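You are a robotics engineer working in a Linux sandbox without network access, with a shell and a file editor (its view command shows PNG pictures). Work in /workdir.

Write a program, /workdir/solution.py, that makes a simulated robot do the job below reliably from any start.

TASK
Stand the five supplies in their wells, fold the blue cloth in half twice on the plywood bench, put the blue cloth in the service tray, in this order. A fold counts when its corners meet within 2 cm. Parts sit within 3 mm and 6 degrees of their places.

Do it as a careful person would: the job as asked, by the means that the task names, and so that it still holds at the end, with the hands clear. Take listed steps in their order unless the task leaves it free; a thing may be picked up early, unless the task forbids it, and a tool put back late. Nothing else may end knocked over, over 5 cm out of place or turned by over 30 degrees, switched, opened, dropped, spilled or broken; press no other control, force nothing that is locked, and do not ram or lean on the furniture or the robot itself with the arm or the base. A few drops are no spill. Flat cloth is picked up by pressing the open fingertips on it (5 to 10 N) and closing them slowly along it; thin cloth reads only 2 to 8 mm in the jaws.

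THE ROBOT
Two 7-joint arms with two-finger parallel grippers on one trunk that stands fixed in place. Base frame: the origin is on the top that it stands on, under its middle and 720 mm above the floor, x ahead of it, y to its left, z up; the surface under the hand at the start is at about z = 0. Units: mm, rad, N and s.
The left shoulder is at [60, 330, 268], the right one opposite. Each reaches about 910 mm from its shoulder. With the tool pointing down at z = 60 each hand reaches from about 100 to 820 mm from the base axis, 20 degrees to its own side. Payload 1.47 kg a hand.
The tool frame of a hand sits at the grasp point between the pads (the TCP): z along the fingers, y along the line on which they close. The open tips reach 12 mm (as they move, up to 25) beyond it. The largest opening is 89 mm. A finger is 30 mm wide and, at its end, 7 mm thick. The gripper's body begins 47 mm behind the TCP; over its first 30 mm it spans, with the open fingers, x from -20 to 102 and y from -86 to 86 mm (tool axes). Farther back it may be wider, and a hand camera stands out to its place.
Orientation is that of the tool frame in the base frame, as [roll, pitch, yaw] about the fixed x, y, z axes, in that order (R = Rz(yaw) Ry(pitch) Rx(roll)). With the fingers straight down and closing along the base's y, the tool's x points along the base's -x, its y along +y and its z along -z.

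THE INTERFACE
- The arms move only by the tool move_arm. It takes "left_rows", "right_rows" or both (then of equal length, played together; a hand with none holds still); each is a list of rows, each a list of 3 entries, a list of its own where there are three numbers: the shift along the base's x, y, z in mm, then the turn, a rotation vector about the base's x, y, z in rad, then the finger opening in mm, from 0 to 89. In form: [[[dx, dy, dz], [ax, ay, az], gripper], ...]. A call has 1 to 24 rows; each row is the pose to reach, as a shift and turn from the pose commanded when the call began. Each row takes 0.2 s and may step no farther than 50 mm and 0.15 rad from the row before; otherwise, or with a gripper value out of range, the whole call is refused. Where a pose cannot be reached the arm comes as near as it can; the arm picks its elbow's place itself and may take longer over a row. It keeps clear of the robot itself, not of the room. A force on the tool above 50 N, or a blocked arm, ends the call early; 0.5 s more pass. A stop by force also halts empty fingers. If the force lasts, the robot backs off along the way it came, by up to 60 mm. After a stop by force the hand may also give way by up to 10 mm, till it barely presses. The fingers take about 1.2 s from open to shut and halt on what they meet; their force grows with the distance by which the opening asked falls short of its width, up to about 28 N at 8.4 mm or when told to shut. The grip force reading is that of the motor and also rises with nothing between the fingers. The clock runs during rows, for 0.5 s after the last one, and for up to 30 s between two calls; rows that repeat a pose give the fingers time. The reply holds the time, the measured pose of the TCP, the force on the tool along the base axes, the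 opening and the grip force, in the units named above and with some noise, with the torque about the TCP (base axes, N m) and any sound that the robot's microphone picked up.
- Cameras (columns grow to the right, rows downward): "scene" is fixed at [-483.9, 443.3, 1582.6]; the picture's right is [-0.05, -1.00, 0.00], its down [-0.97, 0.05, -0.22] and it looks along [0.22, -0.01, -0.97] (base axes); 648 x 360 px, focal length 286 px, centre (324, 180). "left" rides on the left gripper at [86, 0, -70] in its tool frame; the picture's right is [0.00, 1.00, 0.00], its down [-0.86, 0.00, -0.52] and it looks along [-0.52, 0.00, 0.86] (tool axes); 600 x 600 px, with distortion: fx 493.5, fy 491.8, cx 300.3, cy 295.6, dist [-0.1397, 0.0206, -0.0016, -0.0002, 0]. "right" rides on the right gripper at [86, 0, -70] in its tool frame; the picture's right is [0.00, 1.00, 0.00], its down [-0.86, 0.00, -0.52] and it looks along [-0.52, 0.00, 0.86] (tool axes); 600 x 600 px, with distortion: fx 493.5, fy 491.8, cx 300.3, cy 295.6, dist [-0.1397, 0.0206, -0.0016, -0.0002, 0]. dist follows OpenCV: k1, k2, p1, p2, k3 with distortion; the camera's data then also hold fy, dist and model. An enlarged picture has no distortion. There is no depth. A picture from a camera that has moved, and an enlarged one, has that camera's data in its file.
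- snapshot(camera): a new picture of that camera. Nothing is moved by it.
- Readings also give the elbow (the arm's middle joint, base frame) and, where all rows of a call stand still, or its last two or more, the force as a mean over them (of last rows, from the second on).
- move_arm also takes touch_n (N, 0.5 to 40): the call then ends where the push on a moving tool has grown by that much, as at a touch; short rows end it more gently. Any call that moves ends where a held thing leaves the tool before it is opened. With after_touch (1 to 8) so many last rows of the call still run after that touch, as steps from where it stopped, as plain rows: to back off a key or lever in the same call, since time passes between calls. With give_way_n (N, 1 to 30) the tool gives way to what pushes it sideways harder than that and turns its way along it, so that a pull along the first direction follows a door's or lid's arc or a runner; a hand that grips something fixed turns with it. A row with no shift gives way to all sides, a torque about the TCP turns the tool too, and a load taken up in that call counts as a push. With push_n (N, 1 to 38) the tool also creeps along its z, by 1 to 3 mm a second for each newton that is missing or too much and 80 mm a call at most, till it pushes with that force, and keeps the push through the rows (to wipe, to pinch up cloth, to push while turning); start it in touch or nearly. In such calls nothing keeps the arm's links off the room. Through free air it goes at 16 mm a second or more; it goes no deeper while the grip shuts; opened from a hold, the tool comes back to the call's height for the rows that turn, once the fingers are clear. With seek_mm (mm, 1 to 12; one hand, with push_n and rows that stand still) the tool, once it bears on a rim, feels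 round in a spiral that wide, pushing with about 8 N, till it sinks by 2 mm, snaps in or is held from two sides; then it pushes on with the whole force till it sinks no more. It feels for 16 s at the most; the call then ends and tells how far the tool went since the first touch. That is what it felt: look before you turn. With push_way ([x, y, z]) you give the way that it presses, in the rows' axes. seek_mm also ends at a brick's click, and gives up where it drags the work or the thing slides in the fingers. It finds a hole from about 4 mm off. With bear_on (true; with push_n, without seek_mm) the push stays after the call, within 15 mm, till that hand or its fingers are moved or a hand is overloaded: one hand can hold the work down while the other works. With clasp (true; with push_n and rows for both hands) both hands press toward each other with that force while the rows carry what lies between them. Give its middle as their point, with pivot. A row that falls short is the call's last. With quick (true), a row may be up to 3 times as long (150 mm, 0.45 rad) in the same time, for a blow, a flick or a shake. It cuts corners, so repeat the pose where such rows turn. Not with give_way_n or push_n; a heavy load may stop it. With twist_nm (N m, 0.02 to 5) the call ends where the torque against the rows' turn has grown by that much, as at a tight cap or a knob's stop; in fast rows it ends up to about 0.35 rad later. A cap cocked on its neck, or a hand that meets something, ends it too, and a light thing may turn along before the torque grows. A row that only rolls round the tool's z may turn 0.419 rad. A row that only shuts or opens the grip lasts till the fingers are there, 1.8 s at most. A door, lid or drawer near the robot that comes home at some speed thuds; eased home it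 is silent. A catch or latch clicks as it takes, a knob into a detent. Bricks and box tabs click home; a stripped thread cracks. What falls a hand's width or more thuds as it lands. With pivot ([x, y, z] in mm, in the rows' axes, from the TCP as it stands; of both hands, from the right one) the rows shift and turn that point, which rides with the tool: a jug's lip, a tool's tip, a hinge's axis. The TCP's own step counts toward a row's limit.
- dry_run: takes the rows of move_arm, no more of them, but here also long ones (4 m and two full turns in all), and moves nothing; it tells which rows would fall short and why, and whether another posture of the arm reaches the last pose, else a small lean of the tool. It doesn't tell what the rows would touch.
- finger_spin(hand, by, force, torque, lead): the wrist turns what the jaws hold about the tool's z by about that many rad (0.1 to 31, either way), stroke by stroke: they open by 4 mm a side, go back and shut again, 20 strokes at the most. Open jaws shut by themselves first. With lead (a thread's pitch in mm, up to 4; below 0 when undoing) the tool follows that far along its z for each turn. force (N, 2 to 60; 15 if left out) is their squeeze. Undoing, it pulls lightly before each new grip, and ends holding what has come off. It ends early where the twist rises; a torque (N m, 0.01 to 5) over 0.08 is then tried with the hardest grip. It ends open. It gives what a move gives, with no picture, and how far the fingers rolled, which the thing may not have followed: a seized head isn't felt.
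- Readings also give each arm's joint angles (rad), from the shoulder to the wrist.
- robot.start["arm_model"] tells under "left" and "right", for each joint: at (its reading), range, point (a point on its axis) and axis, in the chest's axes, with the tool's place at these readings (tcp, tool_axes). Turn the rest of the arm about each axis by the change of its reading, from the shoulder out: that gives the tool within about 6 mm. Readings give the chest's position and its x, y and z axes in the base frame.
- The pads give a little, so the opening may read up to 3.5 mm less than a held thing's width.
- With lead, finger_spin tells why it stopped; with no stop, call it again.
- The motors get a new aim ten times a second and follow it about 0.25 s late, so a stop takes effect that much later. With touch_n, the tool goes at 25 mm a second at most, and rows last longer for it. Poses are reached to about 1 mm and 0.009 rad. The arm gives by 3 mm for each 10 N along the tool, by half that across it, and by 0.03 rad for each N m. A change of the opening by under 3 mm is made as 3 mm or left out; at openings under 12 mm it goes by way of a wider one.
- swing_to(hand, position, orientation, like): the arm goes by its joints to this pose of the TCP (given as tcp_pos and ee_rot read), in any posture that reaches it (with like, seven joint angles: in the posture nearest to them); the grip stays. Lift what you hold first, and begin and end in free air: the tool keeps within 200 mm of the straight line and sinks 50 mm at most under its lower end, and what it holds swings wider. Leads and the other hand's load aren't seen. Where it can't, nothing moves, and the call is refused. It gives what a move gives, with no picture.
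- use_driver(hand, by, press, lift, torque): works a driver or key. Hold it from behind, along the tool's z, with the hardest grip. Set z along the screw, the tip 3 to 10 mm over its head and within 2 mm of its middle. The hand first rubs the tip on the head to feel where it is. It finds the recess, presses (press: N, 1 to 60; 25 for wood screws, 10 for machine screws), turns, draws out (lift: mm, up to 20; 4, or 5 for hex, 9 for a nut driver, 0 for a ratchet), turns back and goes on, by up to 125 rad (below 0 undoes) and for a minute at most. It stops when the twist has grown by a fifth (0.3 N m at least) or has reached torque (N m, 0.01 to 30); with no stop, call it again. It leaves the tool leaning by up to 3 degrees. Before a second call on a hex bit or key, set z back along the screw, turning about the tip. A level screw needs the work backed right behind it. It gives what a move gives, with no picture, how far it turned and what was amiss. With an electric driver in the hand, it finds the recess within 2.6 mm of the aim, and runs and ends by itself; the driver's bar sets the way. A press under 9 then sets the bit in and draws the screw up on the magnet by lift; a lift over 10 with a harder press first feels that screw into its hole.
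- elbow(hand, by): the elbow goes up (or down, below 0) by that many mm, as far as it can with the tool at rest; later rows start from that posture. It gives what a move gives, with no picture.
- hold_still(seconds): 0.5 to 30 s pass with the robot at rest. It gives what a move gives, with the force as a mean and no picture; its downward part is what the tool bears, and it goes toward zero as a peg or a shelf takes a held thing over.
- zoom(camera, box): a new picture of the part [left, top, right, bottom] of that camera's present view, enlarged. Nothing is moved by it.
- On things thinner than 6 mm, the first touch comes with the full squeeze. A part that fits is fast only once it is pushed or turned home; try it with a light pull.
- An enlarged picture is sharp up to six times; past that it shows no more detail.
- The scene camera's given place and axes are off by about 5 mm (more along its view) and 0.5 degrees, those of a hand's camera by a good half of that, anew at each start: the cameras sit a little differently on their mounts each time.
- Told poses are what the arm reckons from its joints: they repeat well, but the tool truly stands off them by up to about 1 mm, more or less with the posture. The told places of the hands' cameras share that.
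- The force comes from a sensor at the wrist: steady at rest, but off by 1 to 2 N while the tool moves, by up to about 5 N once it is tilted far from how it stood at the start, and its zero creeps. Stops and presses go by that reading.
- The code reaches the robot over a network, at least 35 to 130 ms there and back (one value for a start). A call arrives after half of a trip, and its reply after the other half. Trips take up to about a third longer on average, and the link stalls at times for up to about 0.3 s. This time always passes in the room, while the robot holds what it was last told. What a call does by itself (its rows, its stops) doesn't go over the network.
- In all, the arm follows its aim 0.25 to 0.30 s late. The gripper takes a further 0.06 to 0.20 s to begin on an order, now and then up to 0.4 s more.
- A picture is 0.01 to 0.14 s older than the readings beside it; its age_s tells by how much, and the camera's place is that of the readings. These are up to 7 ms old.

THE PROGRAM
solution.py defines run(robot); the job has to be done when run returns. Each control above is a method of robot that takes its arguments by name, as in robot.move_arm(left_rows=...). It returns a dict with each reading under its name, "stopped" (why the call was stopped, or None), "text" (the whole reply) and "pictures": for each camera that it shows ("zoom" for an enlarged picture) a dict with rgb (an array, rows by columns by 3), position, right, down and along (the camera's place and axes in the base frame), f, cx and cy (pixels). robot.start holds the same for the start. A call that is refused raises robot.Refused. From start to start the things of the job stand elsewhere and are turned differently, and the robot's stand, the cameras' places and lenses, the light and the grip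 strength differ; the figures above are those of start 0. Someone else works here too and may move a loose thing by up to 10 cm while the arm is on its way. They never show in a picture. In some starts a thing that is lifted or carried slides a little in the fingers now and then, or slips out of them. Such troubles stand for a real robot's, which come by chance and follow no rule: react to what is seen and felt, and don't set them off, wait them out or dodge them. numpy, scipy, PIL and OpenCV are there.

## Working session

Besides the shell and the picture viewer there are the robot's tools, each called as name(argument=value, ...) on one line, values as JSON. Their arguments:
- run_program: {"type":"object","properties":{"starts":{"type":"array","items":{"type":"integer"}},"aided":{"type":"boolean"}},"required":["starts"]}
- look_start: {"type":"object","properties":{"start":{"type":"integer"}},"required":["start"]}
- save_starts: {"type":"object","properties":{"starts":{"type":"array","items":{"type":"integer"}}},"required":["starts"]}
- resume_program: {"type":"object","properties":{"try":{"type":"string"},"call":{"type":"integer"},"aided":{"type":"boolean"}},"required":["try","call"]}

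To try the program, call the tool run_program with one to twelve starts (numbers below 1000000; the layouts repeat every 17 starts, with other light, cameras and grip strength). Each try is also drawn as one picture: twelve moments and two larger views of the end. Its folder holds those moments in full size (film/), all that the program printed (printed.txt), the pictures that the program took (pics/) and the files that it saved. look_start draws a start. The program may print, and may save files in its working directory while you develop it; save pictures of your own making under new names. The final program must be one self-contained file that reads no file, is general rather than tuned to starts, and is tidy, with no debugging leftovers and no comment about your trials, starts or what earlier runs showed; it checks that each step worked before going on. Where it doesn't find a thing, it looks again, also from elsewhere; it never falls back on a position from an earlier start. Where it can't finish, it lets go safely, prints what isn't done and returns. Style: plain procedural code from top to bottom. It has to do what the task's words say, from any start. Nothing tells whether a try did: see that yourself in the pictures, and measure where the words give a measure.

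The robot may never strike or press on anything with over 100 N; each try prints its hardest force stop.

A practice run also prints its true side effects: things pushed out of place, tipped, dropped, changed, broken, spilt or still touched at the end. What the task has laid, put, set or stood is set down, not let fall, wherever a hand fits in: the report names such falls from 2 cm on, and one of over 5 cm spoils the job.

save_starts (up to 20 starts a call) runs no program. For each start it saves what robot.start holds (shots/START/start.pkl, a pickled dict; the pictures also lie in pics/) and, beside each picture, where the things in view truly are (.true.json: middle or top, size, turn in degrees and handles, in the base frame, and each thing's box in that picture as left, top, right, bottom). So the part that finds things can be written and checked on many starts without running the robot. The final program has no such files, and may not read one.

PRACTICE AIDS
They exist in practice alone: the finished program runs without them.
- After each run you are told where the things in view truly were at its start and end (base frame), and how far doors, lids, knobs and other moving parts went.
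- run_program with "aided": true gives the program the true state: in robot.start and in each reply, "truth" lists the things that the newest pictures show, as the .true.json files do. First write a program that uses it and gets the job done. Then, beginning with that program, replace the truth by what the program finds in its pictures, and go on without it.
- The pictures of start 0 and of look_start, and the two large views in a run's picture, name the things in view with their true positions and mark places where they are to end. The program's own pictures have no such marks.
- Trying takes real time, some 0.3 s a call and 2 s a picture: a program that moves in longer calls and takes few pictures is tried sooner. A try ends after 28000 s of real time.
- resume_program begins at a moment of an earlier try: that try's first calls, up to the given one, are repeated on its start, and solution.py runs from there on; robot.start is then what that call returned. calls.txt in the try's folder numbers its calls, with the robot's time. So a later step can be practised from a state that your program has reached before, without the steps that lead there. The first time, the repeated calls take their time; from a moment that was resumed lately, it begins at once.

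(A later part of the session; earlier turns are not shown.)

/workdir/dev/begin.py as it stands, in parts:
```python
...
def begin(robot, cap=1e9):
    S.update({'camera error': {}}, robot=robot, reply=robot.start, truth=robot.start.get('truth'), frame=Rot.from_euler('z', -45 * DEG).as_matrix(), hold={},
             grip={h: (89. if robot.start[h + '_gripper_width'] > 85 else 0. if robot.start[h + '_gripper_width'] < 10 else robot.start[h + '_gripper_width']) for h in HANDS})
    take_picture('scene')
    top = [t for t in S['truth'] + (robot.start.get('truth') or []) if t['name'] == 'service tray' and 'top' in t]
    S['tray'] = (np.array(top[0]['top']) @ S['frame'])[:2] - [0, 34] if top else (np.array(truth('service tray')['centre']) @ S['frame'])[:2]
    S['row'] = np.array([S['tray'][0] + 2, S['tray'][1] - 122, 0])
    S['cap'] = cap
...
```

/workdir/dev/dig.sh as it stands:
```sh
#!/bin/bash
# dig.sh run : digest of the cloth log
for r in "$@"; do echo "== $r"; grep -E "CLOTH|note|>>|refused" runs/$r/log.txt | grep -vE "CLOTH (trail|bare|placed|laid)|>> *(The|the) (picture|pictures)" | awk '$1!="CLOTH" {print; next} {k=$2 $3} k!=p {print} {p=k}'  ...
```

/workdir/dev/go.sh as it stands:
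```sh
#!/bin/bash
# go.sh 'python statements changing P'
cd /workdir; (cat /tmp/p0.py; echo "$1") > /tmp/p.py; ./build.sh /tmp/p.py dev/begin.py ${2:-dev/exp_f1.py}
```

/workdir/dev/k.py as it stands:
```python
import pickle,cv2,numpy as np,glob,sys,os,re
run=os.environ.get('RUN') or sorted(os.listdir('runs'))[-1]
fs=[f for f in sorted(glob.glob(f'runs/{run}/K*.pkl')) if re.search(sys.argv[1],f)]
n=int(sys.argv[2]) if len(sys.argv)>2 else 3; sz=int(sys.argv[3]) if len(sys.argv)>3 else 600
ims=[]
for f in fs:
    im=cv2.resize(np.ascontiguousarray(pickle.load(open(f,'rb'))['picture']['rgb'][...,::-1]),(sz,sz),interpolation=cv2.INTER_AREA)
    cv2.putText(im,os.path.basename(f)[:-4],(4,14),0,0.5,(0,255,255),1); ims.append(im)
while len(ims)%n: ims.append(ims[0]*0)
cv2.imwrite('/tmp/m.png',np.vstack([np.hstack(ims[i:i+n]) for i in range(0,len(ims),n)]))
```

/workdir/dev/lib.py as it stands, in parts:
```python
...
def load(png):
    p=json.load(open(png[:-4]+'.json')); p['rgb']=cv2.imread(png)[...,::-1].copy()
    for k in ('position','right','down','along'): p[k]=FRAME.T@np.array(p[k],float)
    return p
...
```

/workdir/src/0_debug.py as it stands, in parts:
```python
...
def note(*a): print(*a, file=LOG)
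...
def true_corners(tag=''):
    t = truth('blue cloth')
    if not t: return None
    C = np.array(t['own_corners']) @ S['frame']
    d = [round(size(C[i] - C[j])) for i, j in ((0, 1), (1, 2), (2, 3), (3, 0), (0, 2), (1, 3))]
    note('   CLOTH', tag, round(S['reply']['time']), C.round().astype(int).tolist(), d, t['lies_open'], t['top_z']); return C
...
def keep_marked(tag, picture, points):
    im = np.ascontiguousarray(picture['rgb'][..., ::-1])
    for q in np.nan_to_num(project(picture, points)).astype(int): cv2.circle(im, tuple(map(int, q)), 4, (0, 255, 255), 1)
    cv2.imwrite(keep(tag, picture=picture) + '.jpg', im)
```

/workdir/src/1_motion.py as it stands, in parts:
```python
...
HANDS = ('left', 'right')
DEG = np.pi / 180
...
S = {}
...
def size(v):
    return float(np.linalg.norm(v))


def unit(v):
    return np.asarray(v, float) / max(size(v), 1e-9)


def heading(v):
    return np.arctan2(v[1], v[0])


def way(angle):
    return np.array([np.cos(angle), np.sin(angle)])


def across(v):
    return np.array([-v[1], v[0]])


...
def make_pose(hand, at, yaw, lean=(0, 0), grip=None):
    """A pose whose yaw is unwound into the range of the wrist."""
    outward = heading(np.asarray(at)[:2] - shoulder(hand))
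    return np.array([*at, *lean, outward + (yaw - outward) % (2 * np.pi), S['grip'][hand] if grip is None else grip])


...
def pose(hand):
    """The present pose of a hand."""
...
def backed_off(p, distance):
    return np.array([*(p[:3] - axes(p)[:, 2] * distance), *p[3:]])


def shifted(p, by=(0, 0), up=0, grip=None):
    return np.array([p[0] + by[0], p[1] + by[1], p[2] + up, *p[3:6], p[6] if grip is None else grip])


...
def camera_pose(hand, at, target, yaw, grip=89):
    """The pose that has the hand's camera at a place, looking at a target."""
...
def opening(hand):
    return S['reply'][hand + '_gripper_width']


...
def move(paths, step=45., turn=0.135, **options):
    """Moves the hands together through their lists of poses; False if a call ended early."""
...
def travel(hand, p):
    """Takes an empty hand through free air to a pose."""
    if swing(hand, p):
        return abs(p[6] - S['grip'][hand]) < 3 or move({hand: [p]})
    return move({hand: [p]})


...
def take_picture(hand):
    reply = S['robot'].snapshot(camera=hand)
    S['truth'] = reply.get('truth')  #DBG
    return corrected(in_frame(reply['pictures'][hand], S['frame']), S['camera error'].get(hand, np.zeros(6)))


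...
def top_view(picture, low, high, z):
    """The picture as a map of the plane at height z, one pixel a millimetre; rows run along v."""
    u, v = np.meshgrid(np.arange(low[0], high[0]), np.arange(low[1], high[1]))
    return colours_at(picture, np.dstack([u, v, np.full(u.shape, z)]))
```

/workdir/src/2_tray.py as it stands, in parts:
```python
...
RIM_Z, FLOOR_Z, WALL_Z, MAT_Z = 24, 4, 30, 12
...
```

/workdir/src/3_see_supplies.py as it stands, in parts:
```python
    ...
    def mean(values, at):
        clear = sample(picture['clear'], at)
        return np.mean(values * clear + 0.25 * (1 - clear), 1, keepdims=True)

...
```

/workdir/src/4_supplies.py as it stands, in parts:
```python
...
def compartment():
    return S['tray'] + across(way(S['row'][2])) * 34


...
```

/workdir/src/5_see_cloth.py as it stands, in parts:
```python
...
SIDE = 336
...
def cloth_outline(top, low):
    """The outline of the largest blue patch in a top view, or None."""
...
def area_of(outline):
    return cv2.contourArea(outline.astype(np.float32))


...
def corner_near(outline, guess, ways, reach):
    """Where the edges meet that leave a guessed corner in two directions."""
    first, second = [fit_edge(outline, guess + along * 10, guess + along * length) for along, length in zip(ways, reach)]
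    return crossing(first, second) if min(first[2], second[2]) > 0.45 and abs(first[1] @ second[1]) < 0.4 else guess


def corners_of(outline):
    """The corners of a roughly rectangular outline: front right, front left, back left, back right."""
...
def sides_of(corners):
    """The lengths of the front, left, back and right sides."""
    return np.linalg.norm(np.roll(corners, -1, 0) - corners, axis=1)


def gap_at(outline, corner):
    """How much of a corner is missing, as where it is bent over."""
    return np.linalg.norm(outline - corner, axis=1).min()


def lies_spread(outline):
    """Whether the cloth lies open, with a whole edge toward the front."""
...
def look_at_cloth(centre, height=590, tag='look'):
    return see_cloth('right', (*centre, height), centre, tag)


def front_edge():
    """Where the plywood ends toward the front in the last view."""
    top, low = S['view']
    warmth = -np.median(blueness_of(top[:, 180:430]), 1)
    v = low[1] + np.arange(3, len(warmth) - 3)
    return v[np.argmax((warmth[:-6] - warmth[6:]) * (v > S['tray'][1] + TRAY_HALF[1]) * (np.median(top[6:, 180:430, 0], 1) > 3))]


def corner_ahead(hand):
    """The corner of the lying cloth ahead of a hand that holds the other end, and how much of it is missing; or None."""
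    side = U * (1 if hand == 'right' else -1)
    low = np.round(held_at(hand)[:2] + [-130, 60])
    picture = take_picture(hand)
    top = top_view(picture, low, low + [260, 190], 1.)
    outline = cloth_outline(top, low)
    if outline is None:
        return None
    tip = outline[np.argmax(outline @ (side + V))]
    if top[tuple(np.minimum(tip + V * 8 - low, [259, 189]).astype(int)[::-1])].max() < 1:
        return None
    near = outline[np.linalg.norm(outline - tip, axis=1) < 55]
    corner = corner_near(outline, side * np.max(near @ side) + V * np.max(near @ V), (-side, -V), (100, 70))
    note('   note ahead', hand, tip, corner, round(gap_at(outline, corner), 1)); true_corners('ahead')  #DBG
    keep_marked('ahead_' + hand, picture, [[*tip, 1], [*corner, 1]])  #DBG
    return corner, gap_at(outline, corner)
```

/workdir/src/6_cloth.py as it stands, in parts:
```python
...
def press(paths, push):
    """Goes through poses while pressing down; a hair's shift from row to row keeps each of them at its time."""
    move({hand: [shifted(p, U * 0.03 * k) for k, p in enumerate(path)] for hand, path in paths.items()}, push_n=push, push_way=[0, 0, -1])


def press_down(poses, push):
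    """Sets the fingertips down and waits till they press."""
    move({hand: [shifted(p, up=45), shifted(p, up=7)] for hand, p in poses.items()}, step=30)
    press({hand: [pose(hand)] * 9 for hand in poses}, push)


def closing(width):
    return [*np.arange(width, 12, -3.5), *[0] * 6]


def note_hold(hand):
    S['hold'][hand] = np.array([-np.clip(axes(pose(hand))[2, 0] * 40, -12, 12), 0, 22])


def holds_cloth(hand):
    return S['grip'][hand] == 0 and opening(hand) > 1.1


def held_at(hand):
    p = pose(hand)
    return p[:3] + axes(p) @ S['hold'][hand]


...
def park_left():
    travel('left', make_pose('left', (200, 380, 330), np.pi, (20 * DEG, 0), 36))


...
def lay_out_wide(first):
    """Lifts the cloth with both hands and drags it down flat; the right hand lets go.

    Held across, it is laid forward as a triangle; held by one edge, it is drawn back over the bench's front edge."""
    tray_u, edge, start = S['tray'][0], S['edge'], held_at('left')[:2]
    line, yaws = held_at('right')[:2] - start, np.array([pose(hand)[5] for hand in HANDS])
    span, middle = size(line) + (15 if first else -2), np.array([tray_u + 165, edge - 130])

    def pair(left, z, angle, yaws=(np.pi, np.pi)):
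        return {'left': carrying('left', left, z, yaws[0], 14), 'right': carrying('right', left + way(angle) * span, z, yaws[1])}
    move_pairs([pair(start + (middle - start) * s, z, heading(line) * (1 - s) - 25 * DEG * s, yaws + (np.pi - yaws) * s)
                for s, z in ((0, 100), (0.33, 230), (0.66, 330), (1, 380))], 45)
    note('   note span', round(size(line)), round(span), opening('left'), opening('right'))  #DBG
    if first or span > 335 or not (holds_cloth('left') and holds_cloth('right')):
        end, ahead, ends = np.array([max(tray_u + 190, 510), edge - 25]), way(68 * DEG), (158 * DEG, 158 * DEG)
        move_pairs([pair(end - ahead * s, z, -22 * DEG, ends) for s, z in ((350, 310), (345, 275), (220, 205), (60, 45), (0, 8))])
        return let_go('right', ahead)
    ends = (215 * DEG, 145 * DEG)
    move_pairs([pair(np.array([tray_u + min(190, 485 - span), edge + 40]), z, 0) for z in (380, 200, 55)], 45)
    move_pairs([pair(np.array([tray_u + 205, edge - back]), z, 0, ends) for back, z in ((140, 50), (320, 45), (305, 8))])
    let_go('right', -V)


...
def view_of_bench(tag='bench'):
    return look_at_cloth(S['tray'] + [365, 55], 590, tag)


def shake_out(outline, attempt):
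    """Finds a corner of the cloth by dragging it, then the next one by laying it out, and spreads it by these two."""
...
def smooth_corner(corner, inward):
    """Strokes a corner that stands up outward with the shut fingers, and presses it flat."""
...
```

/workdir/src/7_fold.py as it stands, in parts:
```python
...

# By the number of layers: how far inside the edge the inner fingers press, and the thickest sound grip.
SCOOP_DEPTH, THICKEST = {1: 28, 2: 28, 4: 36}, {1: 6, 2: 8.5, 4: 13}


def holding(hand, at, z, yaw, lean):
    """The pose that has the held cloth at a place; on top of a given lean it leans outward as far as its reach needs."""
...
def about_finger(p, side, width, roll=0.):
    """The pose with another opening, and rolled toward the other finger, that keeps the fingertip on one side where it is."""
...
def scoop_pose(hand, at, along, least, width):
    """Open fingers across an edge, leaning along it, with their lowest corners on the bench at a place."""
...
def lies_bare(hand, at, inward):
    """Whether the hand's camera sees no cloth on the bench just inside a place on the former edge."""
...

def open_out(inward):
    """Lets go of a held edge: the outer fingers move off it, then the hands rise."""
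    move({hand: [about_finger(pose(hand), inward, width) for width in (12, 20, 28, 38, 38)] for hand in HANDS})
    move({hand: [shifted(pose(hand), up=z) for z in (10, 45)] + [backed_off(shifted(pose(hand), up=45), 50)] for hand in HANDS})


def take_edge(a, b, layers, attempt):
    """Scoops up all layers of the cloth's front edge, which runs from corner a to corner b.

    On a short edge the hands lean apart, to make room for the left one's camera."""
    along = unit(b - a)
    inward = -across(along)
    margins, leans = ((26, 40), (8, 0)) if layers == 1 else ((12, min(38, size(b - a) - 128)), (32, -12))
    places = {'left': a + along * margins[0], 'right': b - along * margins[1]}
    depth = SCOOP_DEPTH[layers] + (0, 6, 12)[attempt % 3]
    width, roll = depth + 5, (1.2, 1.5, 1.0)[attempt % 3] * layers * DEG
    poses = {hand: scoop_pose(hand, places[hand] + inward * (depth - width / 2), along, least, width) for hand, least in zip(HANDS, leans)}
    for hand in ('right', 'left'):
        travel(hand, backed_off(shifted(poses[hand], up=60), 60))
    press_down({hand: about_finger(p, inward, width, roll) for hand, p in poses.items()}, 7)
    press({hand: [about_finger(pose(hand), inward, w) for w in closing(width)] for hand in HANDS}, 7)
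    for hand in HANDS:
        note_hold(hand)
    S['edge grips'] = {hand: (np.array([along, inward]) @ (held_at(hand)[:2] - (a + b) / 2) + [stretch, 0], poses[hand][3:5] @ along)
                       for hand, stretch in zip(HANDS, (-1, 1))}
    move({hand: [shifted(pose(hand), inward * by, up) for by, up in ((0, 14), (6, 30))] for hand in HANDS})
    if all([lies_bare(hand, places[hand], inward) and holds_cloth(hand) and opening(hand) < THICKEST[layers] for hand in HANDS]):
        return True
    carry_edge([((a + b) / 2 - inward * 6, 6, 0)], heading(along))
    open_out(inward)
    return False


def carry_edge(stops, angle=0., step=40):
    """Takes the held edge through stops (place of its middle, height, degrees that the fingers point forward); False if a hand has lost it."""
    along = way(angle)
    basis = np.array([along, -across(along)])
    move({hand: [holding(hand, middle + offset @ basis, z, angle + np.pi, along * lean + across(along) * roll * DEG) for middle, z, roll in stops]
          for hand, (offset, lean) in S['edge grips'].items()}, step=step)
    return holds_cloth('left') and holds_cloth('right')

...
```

```bash
cd /workdir && for s in 0 2 3 4 5 7 8 9; do echo s$s; grep -E "CLOTH (ahead|placed|strip)" runs/071_start$s/log.txt | sed -n '2,4p' | sed 's/, /,/g' | cut -c4-120; done; python3 - <<'E'
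import pickle,glob,json,numpy as np
from scipy.spatial.transform import Rotation as Rot
F=Rot.from_euler('z',-45,degrees=True).as_matrix()
for s in range(17):
    fs=glob.glob(f'/workdir/shots/{s}/pics/*scene*.true.json')+glob.glob(f'/workdir/shots/{s}/*scene*.true.json')
    if not fs: continue
    d=json.load(open(fs[0])); d=d if isinstance(d,list) else d.get('things',d)
    print(s,[ (np.array(t['centre'])@F).round()[:2].tolist() for t in d if t['name']=='service tray' and 'centre' in t], end='; ')
E
grep -nE "swing|>>|note" runs/071_start15/log.txt | sed -n 14,34p | cut -c1-260
```

```text
s0
CLOTH ahead 168 [[861,154,136],[537,148,140],[530,286,4],[862,282,7]] [324,194,332,182,381,375] 0.54 145.0
CLOTH placed 173 [[862,279,3],[540,284,10],[528,296,3],[861,294,6]] [322,18,334,15,335,321] 0.5 19.0
CLOTH strip 183 [[861,291,5],[537,286,8],[528,296,3],[861,296,4]] [323,15,333,5,332,324] 0.5 19.0
s2
CLOTH ahead 166 [[812,148,134],[489,139,139],[475,279,1],[803,286,4]] [323,197,328,189,385,372] 0.53 145.0
CLOTH placed 170 [[806,276,4],[483,271,14],[472,291,1],[803,298,6]] [323,26,331,22,335,321] 0.5 17.0
CLOTH strip 179 [[805,284,2],[479,281,14],[473,293,1],[803,298,4]] [326,19,330,14,332,324] 0.51 17.0
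s3
CLOTH ahead 179 [[858,156,129],[857,284,8],[526,288,5],[535,146,137]] [177,331,194,323,379,373] 0.54 146.0
CLOTH placed 184 [[853,291,3],[860,297,3],[526,307,4],[533,288,6]] [9,334,20,320,327,327] 0.5 17.0
CLOTH strip 194 [[855,293,3],[860,297,3],[525,308,1],[530,293,4]] [6,335,17,325,331,330] 0.5 17.0
s4
CLOTH ahead 164 [[858,158,136],[531,145,134],[526,284,1],[857,281,1]] [327,193,331,183,380,378] 0.55 145.0
CLOTH placed 169 [[854,281,5],[528,281,5],[526,301,1],[858,286,1]] [326,21,332,7,329,330] 0.5 19.0
CLOTH strip 178 [[855,286,3],[526,283,3],[526,301,1],[858,286,1]] [329,18,332,3,329,332] 0.5 18.0
s5
CLOTH ahead 194 [[803,144,146],[475,139,137],[501,313,3],[829,286,1]] [328,221,329,204,375,406] 0.56 156.0
CLOTH placed 199 [[825,274,18],[498,301,16],[501,318,3],[831,301,1]] [329,22,331,32,328,333] 0.51 30.0
CLOTH strip 207 [[825,296,18],[499,308,7],[501,316,4],[831,299,1]] [326,9,330,18,325,332] 0.51 22.0
s7
CLOTH ahead 170 [[805,141,136],[808,288,5],[482,283,10],[481,147,132]] [197,325,183,324,374,378] 0.55 148.0
CLOTH placed 174 [[802,277,8],[810,293,6],[480,295,4],[479,283,5]] [18,330,12,323,322,331] 0.5 17.0
CLOTH strip 184 [[804,278,7],[810,291,6],[479,295,4],[479,293,6]] [15,332,3,325,326,331] 0.51 17.0
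s8
CLOTH ahead 165 [[857,146,136],[531,146,139],[525,276,1],[855,284,1]] [326,189,330,193,382,378] 0.54 147.0
CLOTH placed 169 [[853,276,5],[528,278,10],[525,286,1],[855,295,1]] [325,12,330,20,328,327] 0.5 20.0
CLOTH strip 177 [[852,286,3],[528,283,5],[525,286,1],[855,295,1]] [325,6,330,9,327,328] 0.5 18.0
s9
CLOTH ahead 190 [[856,152,137],[534,148,134],[523,271,4],[853,280,1]] [322,179,330,187,378,370] 0.52 147.0
CLOTH placed 195 [[851,276,6],[528,269,4],[523,285,5],[853,293,1]] [324,17,330,18,329,326] 0.5 19.0
CLOTH strip 205 [[850,290,3],[527,274,5],[522,283,4],[853,293,1]] [324,10,331,4,328,327] 0.5 17.0
0 [[370.0, 120.0]]; 1 [[270.0, 120.0]]; 2 [[320.0, 120.0]]; 3 [[370.0, 120.0]]; 4 [[370.0, 120.0]]; 5 [[320.0, 120.0]]; 6 [[370.0, 120.0]]; 7 [[320.0, 120.0]]; 8 [[370.0, 120.0]]; 9 [[370.0, 120.0]]; 10 [[370.0, 120.0]]; 11 [[320.0, 120.0]]; 12 [[370.0, 120.0]]; 13 [[320.0, 120.0]]; 14 [[320.0, 120.0]]; 15 [[320.0, 170.0]]; 16 [[320.0, 120.0]]; 39:   note pinched left 2.3
42:   note span 375 390 2.3 3.4
46:  87.8 swing r [647.4 225.3 485.8] l[31.1  0.2] y180 F[0.6 0.  0.3] w32.3 T[ -7. 106. -20.] q[0.6, 0.1, -0.3, 1.3, -0.4, 1.4, 1.0]
49:   note spread? 431 -0.34 0.43 0.44 -0.44 0.01 10 3
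50:  91.7 swing r [627.9 167.3 134.5] l[ 0.3 -0.1] y73 F[-0.1  0.5 -0.2] w88.5 T[-71.  -0.  10.] q[0.8, 0.3, -0.8, 2.0, 0.3, 0.9, 2.5]
56:   note pinched right 2.7
59:   note span 257 255 2.3 1.9
65: 124.7 swing r [648.4 224.9 485.2] l[31.3  0.1] y180 F[-0.1  0.7  0.2] w31.5 T[-85.  -0. -60.] q[0.5, 0.1, -0.3, 1.4, -0.4, 1.4, 1.0]
68:   note spread? 334 -0.05 0.92 0.93 0.01 0.06 11 0
70: 133.0 swing l [199.8 379.9 329.8] l[20.  -0.1] y180 F[-0.4  0.9 -0.2] w31.9 T[-127.  -71.  -40.] q[-0.4, -0.7, 0.7, 2.3, 0.7, 1.2, -0.8]
72: 135.2 swing r [647.9 225.2 486. ] l[31.1 -0.2] y180 F[-0.4  0.5  0.2] w88.9 T[-64. -21. -30.] q[0.5, 0.1, -0.3, 1.3, -0.4, 1.4, 1.0]
74:   note spread? 334 -0.05 0.95 0.94 -0.02 0.06 11 0
75: 137.0 swing r [764.5 376.2 133.2] l[42.2 -2.2] y177 F[-0.3  0.3 -0.2] w88.9 T[-21. -49. -20.] q[0.4, 0.9, -0.4, 1.2, -0.5, 0.7, 1.4]
77:swing refused [536.1 386.7 145.6   0.2  -0.    3.1  33. ] it found no way there; nothing moved
79:    >> left hand out of reach, approached as far as the arm can: row 8 (row 8: the arm would meet the other arm; short by 23.0 mm and 0.0 rad)
88:   note bare left 0.0 2.3
90:   note bare right 0.0 2.7
94:    >> left hand out of reach, approached as far as the arm can: row 7 (row 7: the arm would meet the other arm; short by 12.0 mm and 0.0 rad)
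97:    >> right hand out of reach, approached as far as the arm can: row 3 (row 3: the arm would meet the other arm; short by 31.0 mm and 0.07 rad)
100:   note ahead left [489. 427.] [489.7 427.1] 0.7
102:   note ahead right [819. 384.] [822.4 380.5] 1.5
```

```bash
cd /workdir && python3 - <<'E'
import pickle,cv2,glob,numpy as np
rows=[]
for s in (0,2,3,4,5,8,9):
    fs=sorted(glob.glob(f'runs/071_start{s}/K*.pkl'))
    pick=[[f for f in fs if t in f][0] for t in ('strip','square','tray')]
    ims=[]
    for f in pick:
        im=np.ascontiguousarray(pickle.load(open(f,'rb'))['picture']['rgb'][...,::-1])
        im=im[70:530,70:530] if 'strip' in f else im[130:470,130:470]
        im=cv2.resize(im,(285,285),interpolation=cv2.INTER_AREA); cv2.putText(im,f[9:-4],(4,14),0,0.45,(0,255,255),1); ims.append(im)
    rows.append(np.vstack(ims))
cv2.imwrite('/tmp/m.png',np.hstack(rows))
E
```

```text
(no output)
```

View /tmp/m.png

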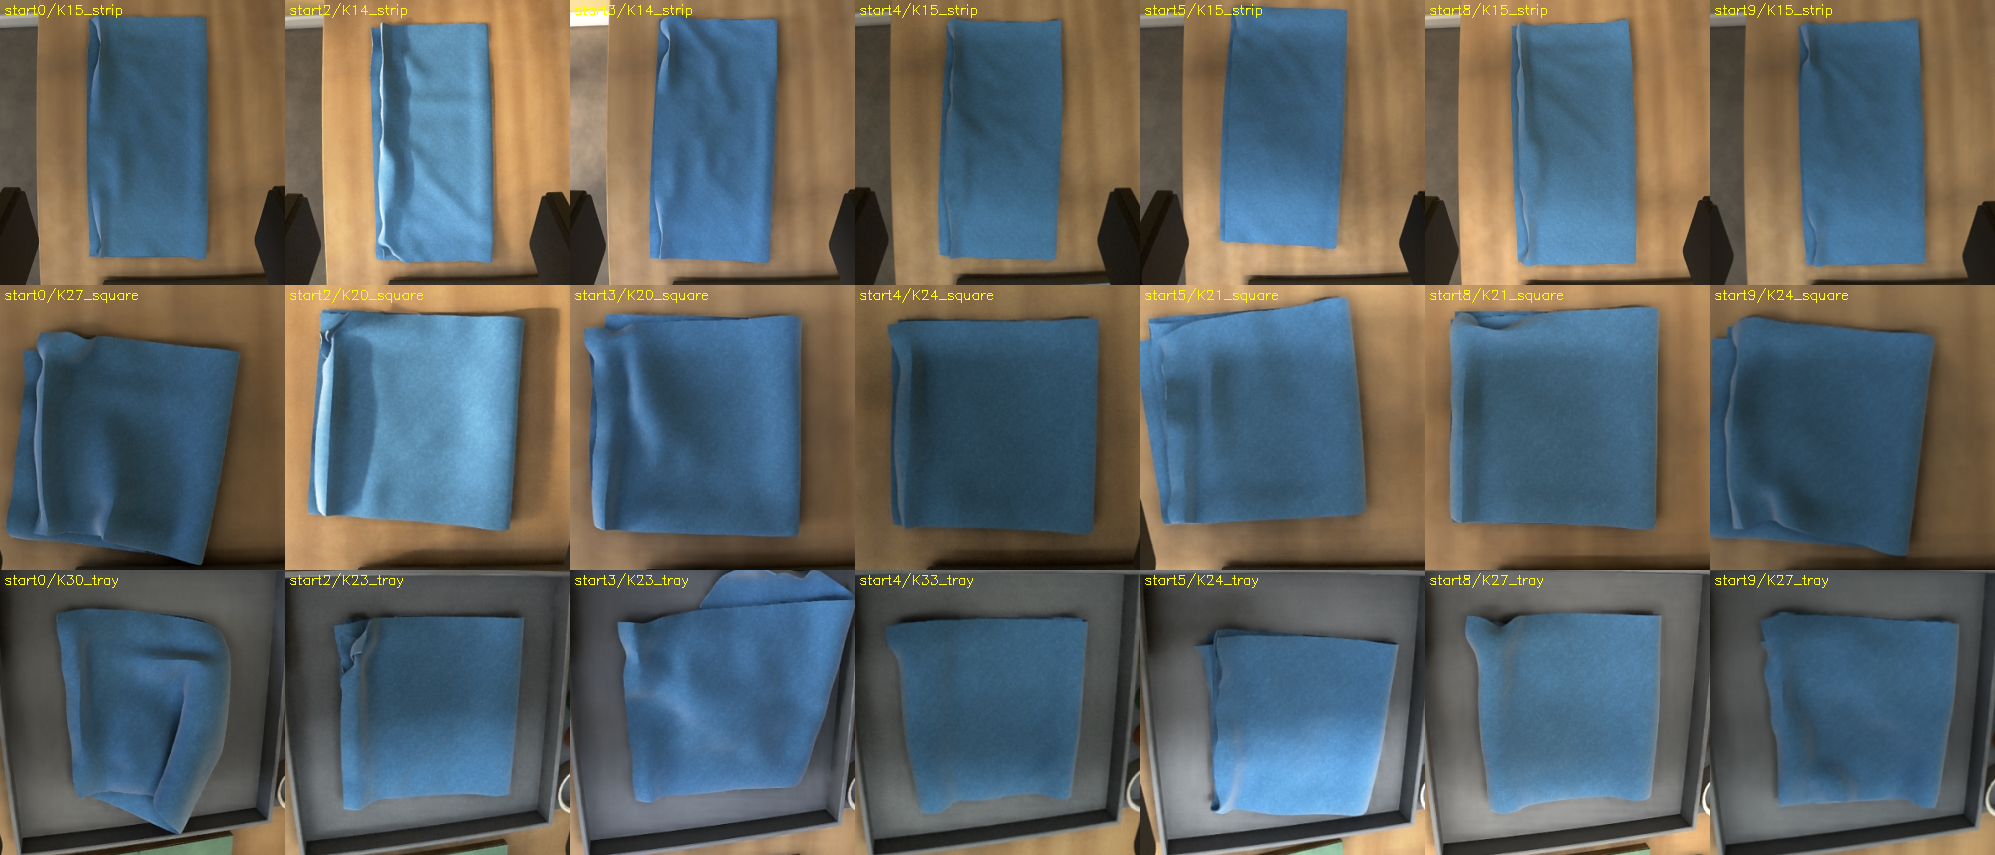

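```bash
cd /workdir && python3 - <<'E'
s=open('src/5_see_cloth.py').read()
i=s.index('def corner_ahead')
s=s[:i]+'''def corner_ahead(hand, ahead):
    """The corner of the lying cloth ahead of a hand that holds the other end, and how much of it is missing; or None."""
    side = U * (1 if hand == 'right' else -1)
    low = np.round(held_at(hand)[:2] + ahead * 155 - [130, 95])
    picture = take_picture(hand)
    top = top_view(picture, low, low + [260, 190], 1.)
    outline = cloth_outline(top, low)
    if outline is None:
        return None
    tip = outline[np.argmax(outline @ (side + ahead))]
    if top[tuple(np.clip(tip + ahead * 8 - low, 0, [259, 189]).astype(int)[::-1])].max() < 1:
        return None
    near = outline[np.linalg.norm(outline - tip, axis=1) < 55]
    corner = corner_near(outline, side * np.max(near @ side) + ahead * np.max(near @ ahead), (-side, -ahead), (100, 70))
    note('   note ahead', hand, tip, corner, round(gap_at(outline, corner), 1)); true_corners('ahead')  #DBG
    keep_marked('ahead_' + hand, picture, [[*tip, 1], [*corner, 1]])  #DBG
    return corner, gap_at(outline, corner)
'''
open('src/5_see_cloth.py','w').write(s)

s=open('src/7_fold.py').read()
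i=s.index('def open_out')
s=s[:i].replace('''# By the number of layers: how far inside the edge the inner fingers press, and the thickest sound grip.
SCOOP_DEPTH, THICKEST = {1: 28, 2: 28, 4: 36}, {1: 6, 2: 8.5, 4: 13}
''','''# By the number of layers: the thickest sound grip.
THICKEST = {1: 6, 2: 8.5, 4: 18}
''')+'''def open_out(inward):
    """Lets go of a held edge: the outer fingers move off it, then the hands rise."""
    hands = S['edge grips']
    move({hand: [about_finger(pose(hand), inward, width) for width in (12, 20, 28, 38, 38)] for hand in hands})
    move({hand: [shifted(pose(hand), up=z) for z in (10, 45)] + [backed_off(shifted(pose(hand), up=45), 50)] for hand in hands})


def take_edge(a, b, grips, layers, depth, roll):
    """Scoops up all layers of the edge from corner a to corner b; a grip is a distance from its middle and a least lean along it."""
    along, middle = unit(b - a), (a + b) / 2
    inward, width = -across(along), depth + 5
    places = {hand: middle + along * offset for hand, (offset, _) in grips.items()}
    poses = {hand: scoop_pose(hand, places[hand] + inward * (depth - width / 2), along, least, width) for hand, (_, least) in grips.items()}
    for hand in reversed(poses):
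        travel(hand, backed_off(shifted(poses[hand], up=60), 60))
    press_down({hand: about_finger(p, inward, width, roll * DEG) for hand, p in poses.items()}, 7)
    press({hand: [about_finger(pose(hand), inward, w) for w in closing(width)] for hand in poses}, 7)
    for hand in poses:
        note_hold(hand)
    S['edge grips'] = {hand: ((held_at(hand)[:2] - middle) @ along + np.sign(grips[hand][0]), p[3:5] @ along) for hand, p in poses.items()}
    S['held depth'] = np.mean([(held_at(hand)[:2] - middle) @ inward for hand in poses])
    move({hand: [shifted(pose(hand), inward * by, up) for by, up in ((0, 14), (12, 34))] for hand in poses})
    if all([lies_bare(hand, places[hand], inward) and holds_cloth(hand) and opening(hand) < THICKEST[layers] for hand in poses]):
        return True
    carry_edge([(middle + inward * (S['held depth'] - 2), 6, 0)], heading(along))
    open_out(inward)
    return False


def carry_edge(stops, angle=0., step=40):
    """Takes the held edge through stops (place of the hold's middle, height, degrees that the fingers point outward); False if a hand has lost it."""
    along = way(angle)
    move({hand: [holding(hand, middle + along * offset, z, angle + np.pi, along * lean + across(along) * roll * DEG) for middle, z, roll in stops]
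          for hand, (offset, lean) in S['edge grips'].items()}, step=step)
    return all(map(holds_cloth, S['edge grips']))


def land_edge(a, b, sense):
    """Lays the held edge on the one from corner a to corner b, which is in front of it (sense 1) or behind it (-1), and lets go."""
    ahead = across(unit(b - a)) * sense
    goal = (a + b) / 2 - ahead * S['held depth']
    carry_edge([(goal - ahead * back, z, roll * sense) for back, z, roll in P['landing'][sense]], heading(b - a), 14)
    take_picture('scene'); true_corners('placed')  #DBG
    open_out(-ahead)


def fold_forward(middle, allowed):
    """Hangs the held cloth over the bench's front edge, drags it back onto the bench and lays the held edge on the far one.

    Where more than is allowed is missing of a far corner, the cloth is laid down unfolded."""
    origin = np.array([S['work'][0] + 155 + SIDE / 2, S['edge']])
    seen = [None]
    if (carry_edge([(middle - V * 96, 220, 0), (origin - V * 100, 340, 0)])
            and carry_edge([(origin + V * v, z, 0) for v, z in ((32, 340), (32, 55), (-200, 55), (-297, 135))])
            and carry_edge([(origin - V * 228, 135, 22)], step=30)):
        seen = [corner_ahead(hand, V) for hand in HANDS]
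    if None not in seen:
        (a, gap_a), (b, gap_b) = seen
        if max(gap_a, gap_b, abs(size(b - a) - SIDE)) < allowed:
            land_edge(a, b, 1)
            return True
    carry_edge([(origin + [u, v], z, 0) for u, v, z in ((10, -297, 135), (25, -292, 60), (25, -280, 7))], step=25)
    open_out(V)
    return False


def fold_back(corners):
    """Takes the held front edge of the strip up and over, and lays it on the back edge; False if a hand loses it."""
    b, a, far_a, far_b = corners
    start, goal = (a + b) / 2 - V * S['held depth'], (far_a + far_b) / 2 + V * S['held depth']
    held = carry_edge([(start + (goal - start) * s, z, roll) for s, z, roll in ((0.25, 80, 0), (0.5, 145, -10), (0.56, 138, -22))], heading(b - a), 25)
    seen = [corner_ahead(hand, -V) for hand in HANDS]
    if None not in seen and size(seen[0][0] - far_a) < 30 and size(seen[1][0] - far_b) < 30:
        far_a, far_b = seen[0][0], seen[1][0]
    land_edge(far_a, far_b, -1)
    return held


def slide(corners, goal, turn):
    """Presses on the folded cloth with open fingers, and slides and turns it until its front edge has a heading."""
    middle, angle = corners.mean(0), heading(corners[0] - corners[1] + corners[3] - corners[2])
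    p = make_pose('right', (*middle, 14), 180 * DEG + angle - turn / 2 - 45 * DEG * np.sign(turn), (0, 0), 89)
    travel('right', shifted(p, up=90))
    press_down({'right': p}, 4)
    z = pose('right')[2]
    press({'right': [np.array([*(middle + (goal - middle) * [s * s, s]), z, 0, 0, p[5] + (turn - angle) * s, 89]) for s in np.linspace(0, 1, 25)[1:]]}, 4)
    move({'right': [shifted(pose('right'), up=60)]})


def draw_into_tray(start):
    """Draws the held fold over the tray's right wall and lays it down at the compartment's left."""
    goal = compartment() - U * 58
    way_in = [(start, 40, 0), (goal + U * 215, 78, 0), (goal + U * 150, 72, 0), (goal + U * 70, 42, 0), (goal + U * 10, 20, 0), (goal, FLOOR_Z + 9, 0)]
    carry_edge(way_in, 90 * DEG, 16)
    take_picture('scene'); true_corners('laid')  #DBG
    open_out(U)


def rectangle_at(centre, height, width, depth, tag):
    """Looks down at the folded cloth; gives its corners if it has about a width and a depth, else None."""
    park_left()
    outline = look_at_cloth(centre, height, tag)
    if outline is None:
        return None
    corners = corners_of(outline)
    note('   note sides', tag, sides_of(corners).round(), [round(gap_at(outline, c)) for c in corners], round(area_of(outline)))  #DBG
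    return corners if np.all(abs(sides_of(corners) - [width, depth, width, depth]) < 30) else None


def fold_first():
    """Spreads the cloth and folds it in half; gives the corners of the strip, or None."""
    shakes = smoothings = scoops = turns = 0
    while shakes < 5 and scoops < 9:
        park_left()
        outline = view_of_bench()
        if outline is None:
            return None
        if 'edge' not in S:
            S['edge'] = front_edge()
            S['work'] = np.array([max(S['tray'][0], 345), min(S['edge'], 368)])
        if not lies_spread(outline):
            shake_out(outline, shakes)
            shakes, smoothings = shakes + 1, 0
            continue
        corners = corners_of(outline)
        b, a = corners[:2]
        bent = [corner for corner in (a, b) if gap_at(outline, corner) > 12]
        if bent and smoothings < 1:
            for corner in bent:
                smooth_corner(corner, unit(unit(a + b - 2 * corner) - across(unit(b - a))))
            smoothings += 1
            continue
        depth, roll = ((28, 1.2), (34, 1.5), (40, 1.0))[(scoops - turns) % 3]
        scoops += 1
        if take_edge(a, b, {'left': (26 - size(b - a) / 2, 8), 'right': (size(b - a) / 2 - 40, 0)}, 1, depth, roll):
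            if fold_forward((a + b) / 2, 14 + 4 * turns):
                return rectangle_at(np.array([S['work'][0] + 323, S['edge'] - 150]), 420, SIDE, SIDE / 2, 'strip')
            turns, smoothings = turns + 1, 0
    return None


def fold_second(corners):
    """Turns the strip end-on and folds it in half; gives the corners of the square, or None."""
    goal = S['work'] + [290, -186]
    slide(corners, goal, -90 * DEG)
    for depth, roll in P['second']:
        corners = rectangle_at(goal + V * 20, 440, SIDE / 2, SIDE, 'turned')
        if corners is None:
            break
        b, a = corners[:2]
        if take_edge(a, b, {'left': (-70, 32), 'right': (46, -12)}, 2, depth, roll):
            return rectangle_at(goal + [20, -70], 330, SIDE / 2, SIDE / 2, 'square') if fold_back(corners) else None
    return None


def stow(corners):
    """Turns the square's fold toward the tray and draws it in by that; False if that fails."""
    goal = np.array([S['tray'][0] + 290, compartment()[1]])
    slide(corners, goal, 90 * DEG)
    for depth, roll in P['fourth']:
        corners = rectangle_at(goal, 330, SIDE / 2, SIDE / 2, 'ready')
        if corners is None:
            break
        b, a = corners[1:3]
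        if take_edge(a, b, {'right': (0, -16)}, 4, depth, roll):
            draw_into_tray((a + b) / 2 + U * 30)
            travel('right', camera_pose('right', np.array([*(compartment() + [110, 80]), 340]), [*compartment(), 0], np.pi))
            keep_marked('tray', take_picture('right'), [[0, 0, 0]]); true_corners('tray')  #DBG
            return True
    return False
'''
open('src/7_fold.py','w').write(s)
s=open('src/6_cloth.py').read()
s=s.replace("make_pose('left', (200, 380, 330), np.pi, (20 * DEG, 0), 36)","make_pose('left', (130, 400, 330), np.pi, (10 * DEG, 0), 36)")
s=s.replace("np.array([tray_u + 205, edge - back])","S['work'] + [205, -back]")
open('src/6_cloth.py','w').write(s)
E
cat > /tmp/p0.py <<'E'
P = {'landing': {1: ((90, 104, 15), (55, 69, 8), (20, 36, 0), (-8, 12, 0), (-8, 7, 0)), -1: ((90, 104, 10), (55, 69, 0), (20, 36, 0), (-6, 14, 0), (-6, 9, 0))},
     'second': ((34, 2.4), (40, 2.4), (34, 3.0), (28, 2.4)), 'fourth': ((38, 4), (44, 4), (38, 5))}
E
cat > dev/exp_f2.py <<'E'


def run(robot):
    begin(robot)
    S['edge'] = S['tray'][1] + 248
    S['work'] = np.array([max(S['tray'][0], 345), min(S['edge'], 368)])
    corners = rectangle_at(np.array([S['work'][0] + 323, S['edge'] - 150]), 420, SIDE, SIDE / 2, 'strip')
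    corners = fold_second(corners)
    if corners is not None: print(stow(corners))
E
dev/go.sh "" dev/exp_f2.py; grep -n "CLOTH strip" runs/071_start{8,4,9,3}/log.txt | cut -c1-80; awk '$0 ~ /17[4-9]\.|18[0-2]\./' runs/071_start8/calls.txt | cut -c1-120 | head -12
```

```text
runs/071_start8/log.txt:113:   CLOTH strip 177 [[852, 286, 3], [528, 283, 5], [5
runs/071_start4/log.txt:111:   CLOTH strip 178 [[855, 286, 3], [526, 283, 3], [5
runs/071_start9/log.txt:121:   CLOTH strip 205 [[850, 290, 3], [527, 274, 5], [5
runs/071_start3/log.txt:116:   CLOTH strip 194 [[855, 293, 3], [860, 297, 3], [5
81 174.2 s swing_to
82 176.1 s swing_to
83 177.4 s move_arm
84 177.5 s snapshot
85 180.6 s swing_to
86 182.0 s move_arm
```

resume_program(try="071_start8", call=84, aided=true)

```text
start 8: the program ran to its end; ended at 273 s after 54 calls; force stops 0; side effects: none; picture: runs/072_start8/film.png
truly, at the start (base frame, mm): contact spray can middle [76.0, 152.0, 19.0], turned -132.0 degrees; flux bottle middle [118.0, 45.0, 47.0], turned 135.0 degrees; solder tube middle [151.0, -103.0, 12.0], turned 139.0 degrees; glue tube middle [312.0, 3.0, 42.0], turned -110.0 degrees; paste jar middle [273.0, 175.0, 22.0], turned -47.0 degrees; blue cloth middle [590.0, -598.0, 21.0], its own corners [[658.0, -687.0, 8.0], [667.0, -590.0, 1.0], [561.0, -501.0, 1.0], [540.0, -690.0, 1.0]], 20% lying open; plywood bench top [134.0, -219.0, 0.0], turned 135.0 degrees; service tray top [370.0, -153.0, 4.0], turned 135.0 degrees; service tray middle [346.0, -177.0, 15.0], turned 135.0 degrees; supplies mat middle [205.0, 35.0, 6.0], turned 135.0 degrees
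truly, at the end (base frame, mm): contact spray can middle [76.0, 152.0, 19.0], turned -132.0 degrees; flux bottle middle [118.0, 45.0, 47.0], turned 135.0 degrees; solder tube middle [151.0, -103.0, 12.0], turned 139.0 degrees; glue tube middle [312.0, 3.0, 42.0], turned -110.0 degrees; paste jar middle [273.0, 175.0, 22.0], turned -47.0 degrees; blue cloth middle [378.0, -153.0, 9.0], its own corners [[500.0, -162.0, 7.0], [481.0, -172.0, 18.0], [470.0, -158.0, 16.0], [500.0, -161.0, 5.0]], 26% lying open; plywood bench top [134.0, -219.0, 0.0], turned 135.0 degrees; service tray top [370.0, -153.0, 4.0], turned 135.0 degrees; service tray middle [346.0, -177.0, 15.0], turned 135.0 degrees; supplies mat middle [205.0, 35.0, 6.0], turned 135.0 degrees
True
```

```bash
cd /workdir; sed -i 's/CLOTH (trail|bare|placed|laid)/CLOTH (${SKIP:-trail|bare})/' dev/dig.sh; r=$(ls runs | tail -1); SKIP=trail dev/dig.sh $r; cat runs/$r/printed.txt | tail -5; python3 dev/k.py . 5 380
```

```text
== 072_start8
C strip 180 [[852,286,3],[528,283,5],[525,286,1],[855,295,1]] [325,6,330,9,327,328] 0.5 18.0
sides strip [337. 166. 342. 165.] [1,5,2,1] 56907
C turned 196 [[742,18,3],[736,344,5],[740,346,1],[751,17,1]] [326,6,330,9,328,328] 0.51 17.0
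sides turned [165. 344. 166. 337.] [5,1,2,1] 56907
bare left 0.0 4.4
C bare 212 [[742,20,3],[725,327,45],[730,315,36],[752,18,1]] [311,16,301,10,298,314] 0.44 48.0
bare right 0.0 4.0
ahead left [585.   1.] [583.7   5.6] 0.5
C ahead 215 [[742,20,3],[731,187,150],[738,170,140],[752,18,1]] [223,20,207,10,204,226] 0.26 155.0
ahead right [753.  16.] [749.   30.1] 3.0
C placed 219 [[761,23,1],[731,69,30],[740,54,12],[759,21,1]] [62,25,40,3,39,63] 0.26 30.0
C square 231 [[762,24,1],[747,21,21],[742,38,12],[760,22,1]] [25,20,26,3,27,24] 0.26 24.0
sides square [175. 170. 175. 172.] [1,2,6,3] 29645
C ready 247 [[742,239,1],[742,225,21],[725,223,13],[745,237,1]] [24,19,26,3,26,23] 0.26 21.0
sides ready [171. 174. 171. 175.] [2,1,3,5] 29674
bare right 0.0 3.2
C bare 260 [[745,240,1],[745,225,21],[730,225,13],[746,238,1]] [25,17,24,2,24,24] 0.21 60.0
C laid 266 [[467,240,7],[462,218,18],[443,220,17],[467,240,5]] [25,18,33,2,33,26] 0.25 37.0
C tray 273 [[468,239,7],[462,218,18],[444,221,16],[467,240,5]] [24,18,32,2,32,26] 0.26 34.0
True
```

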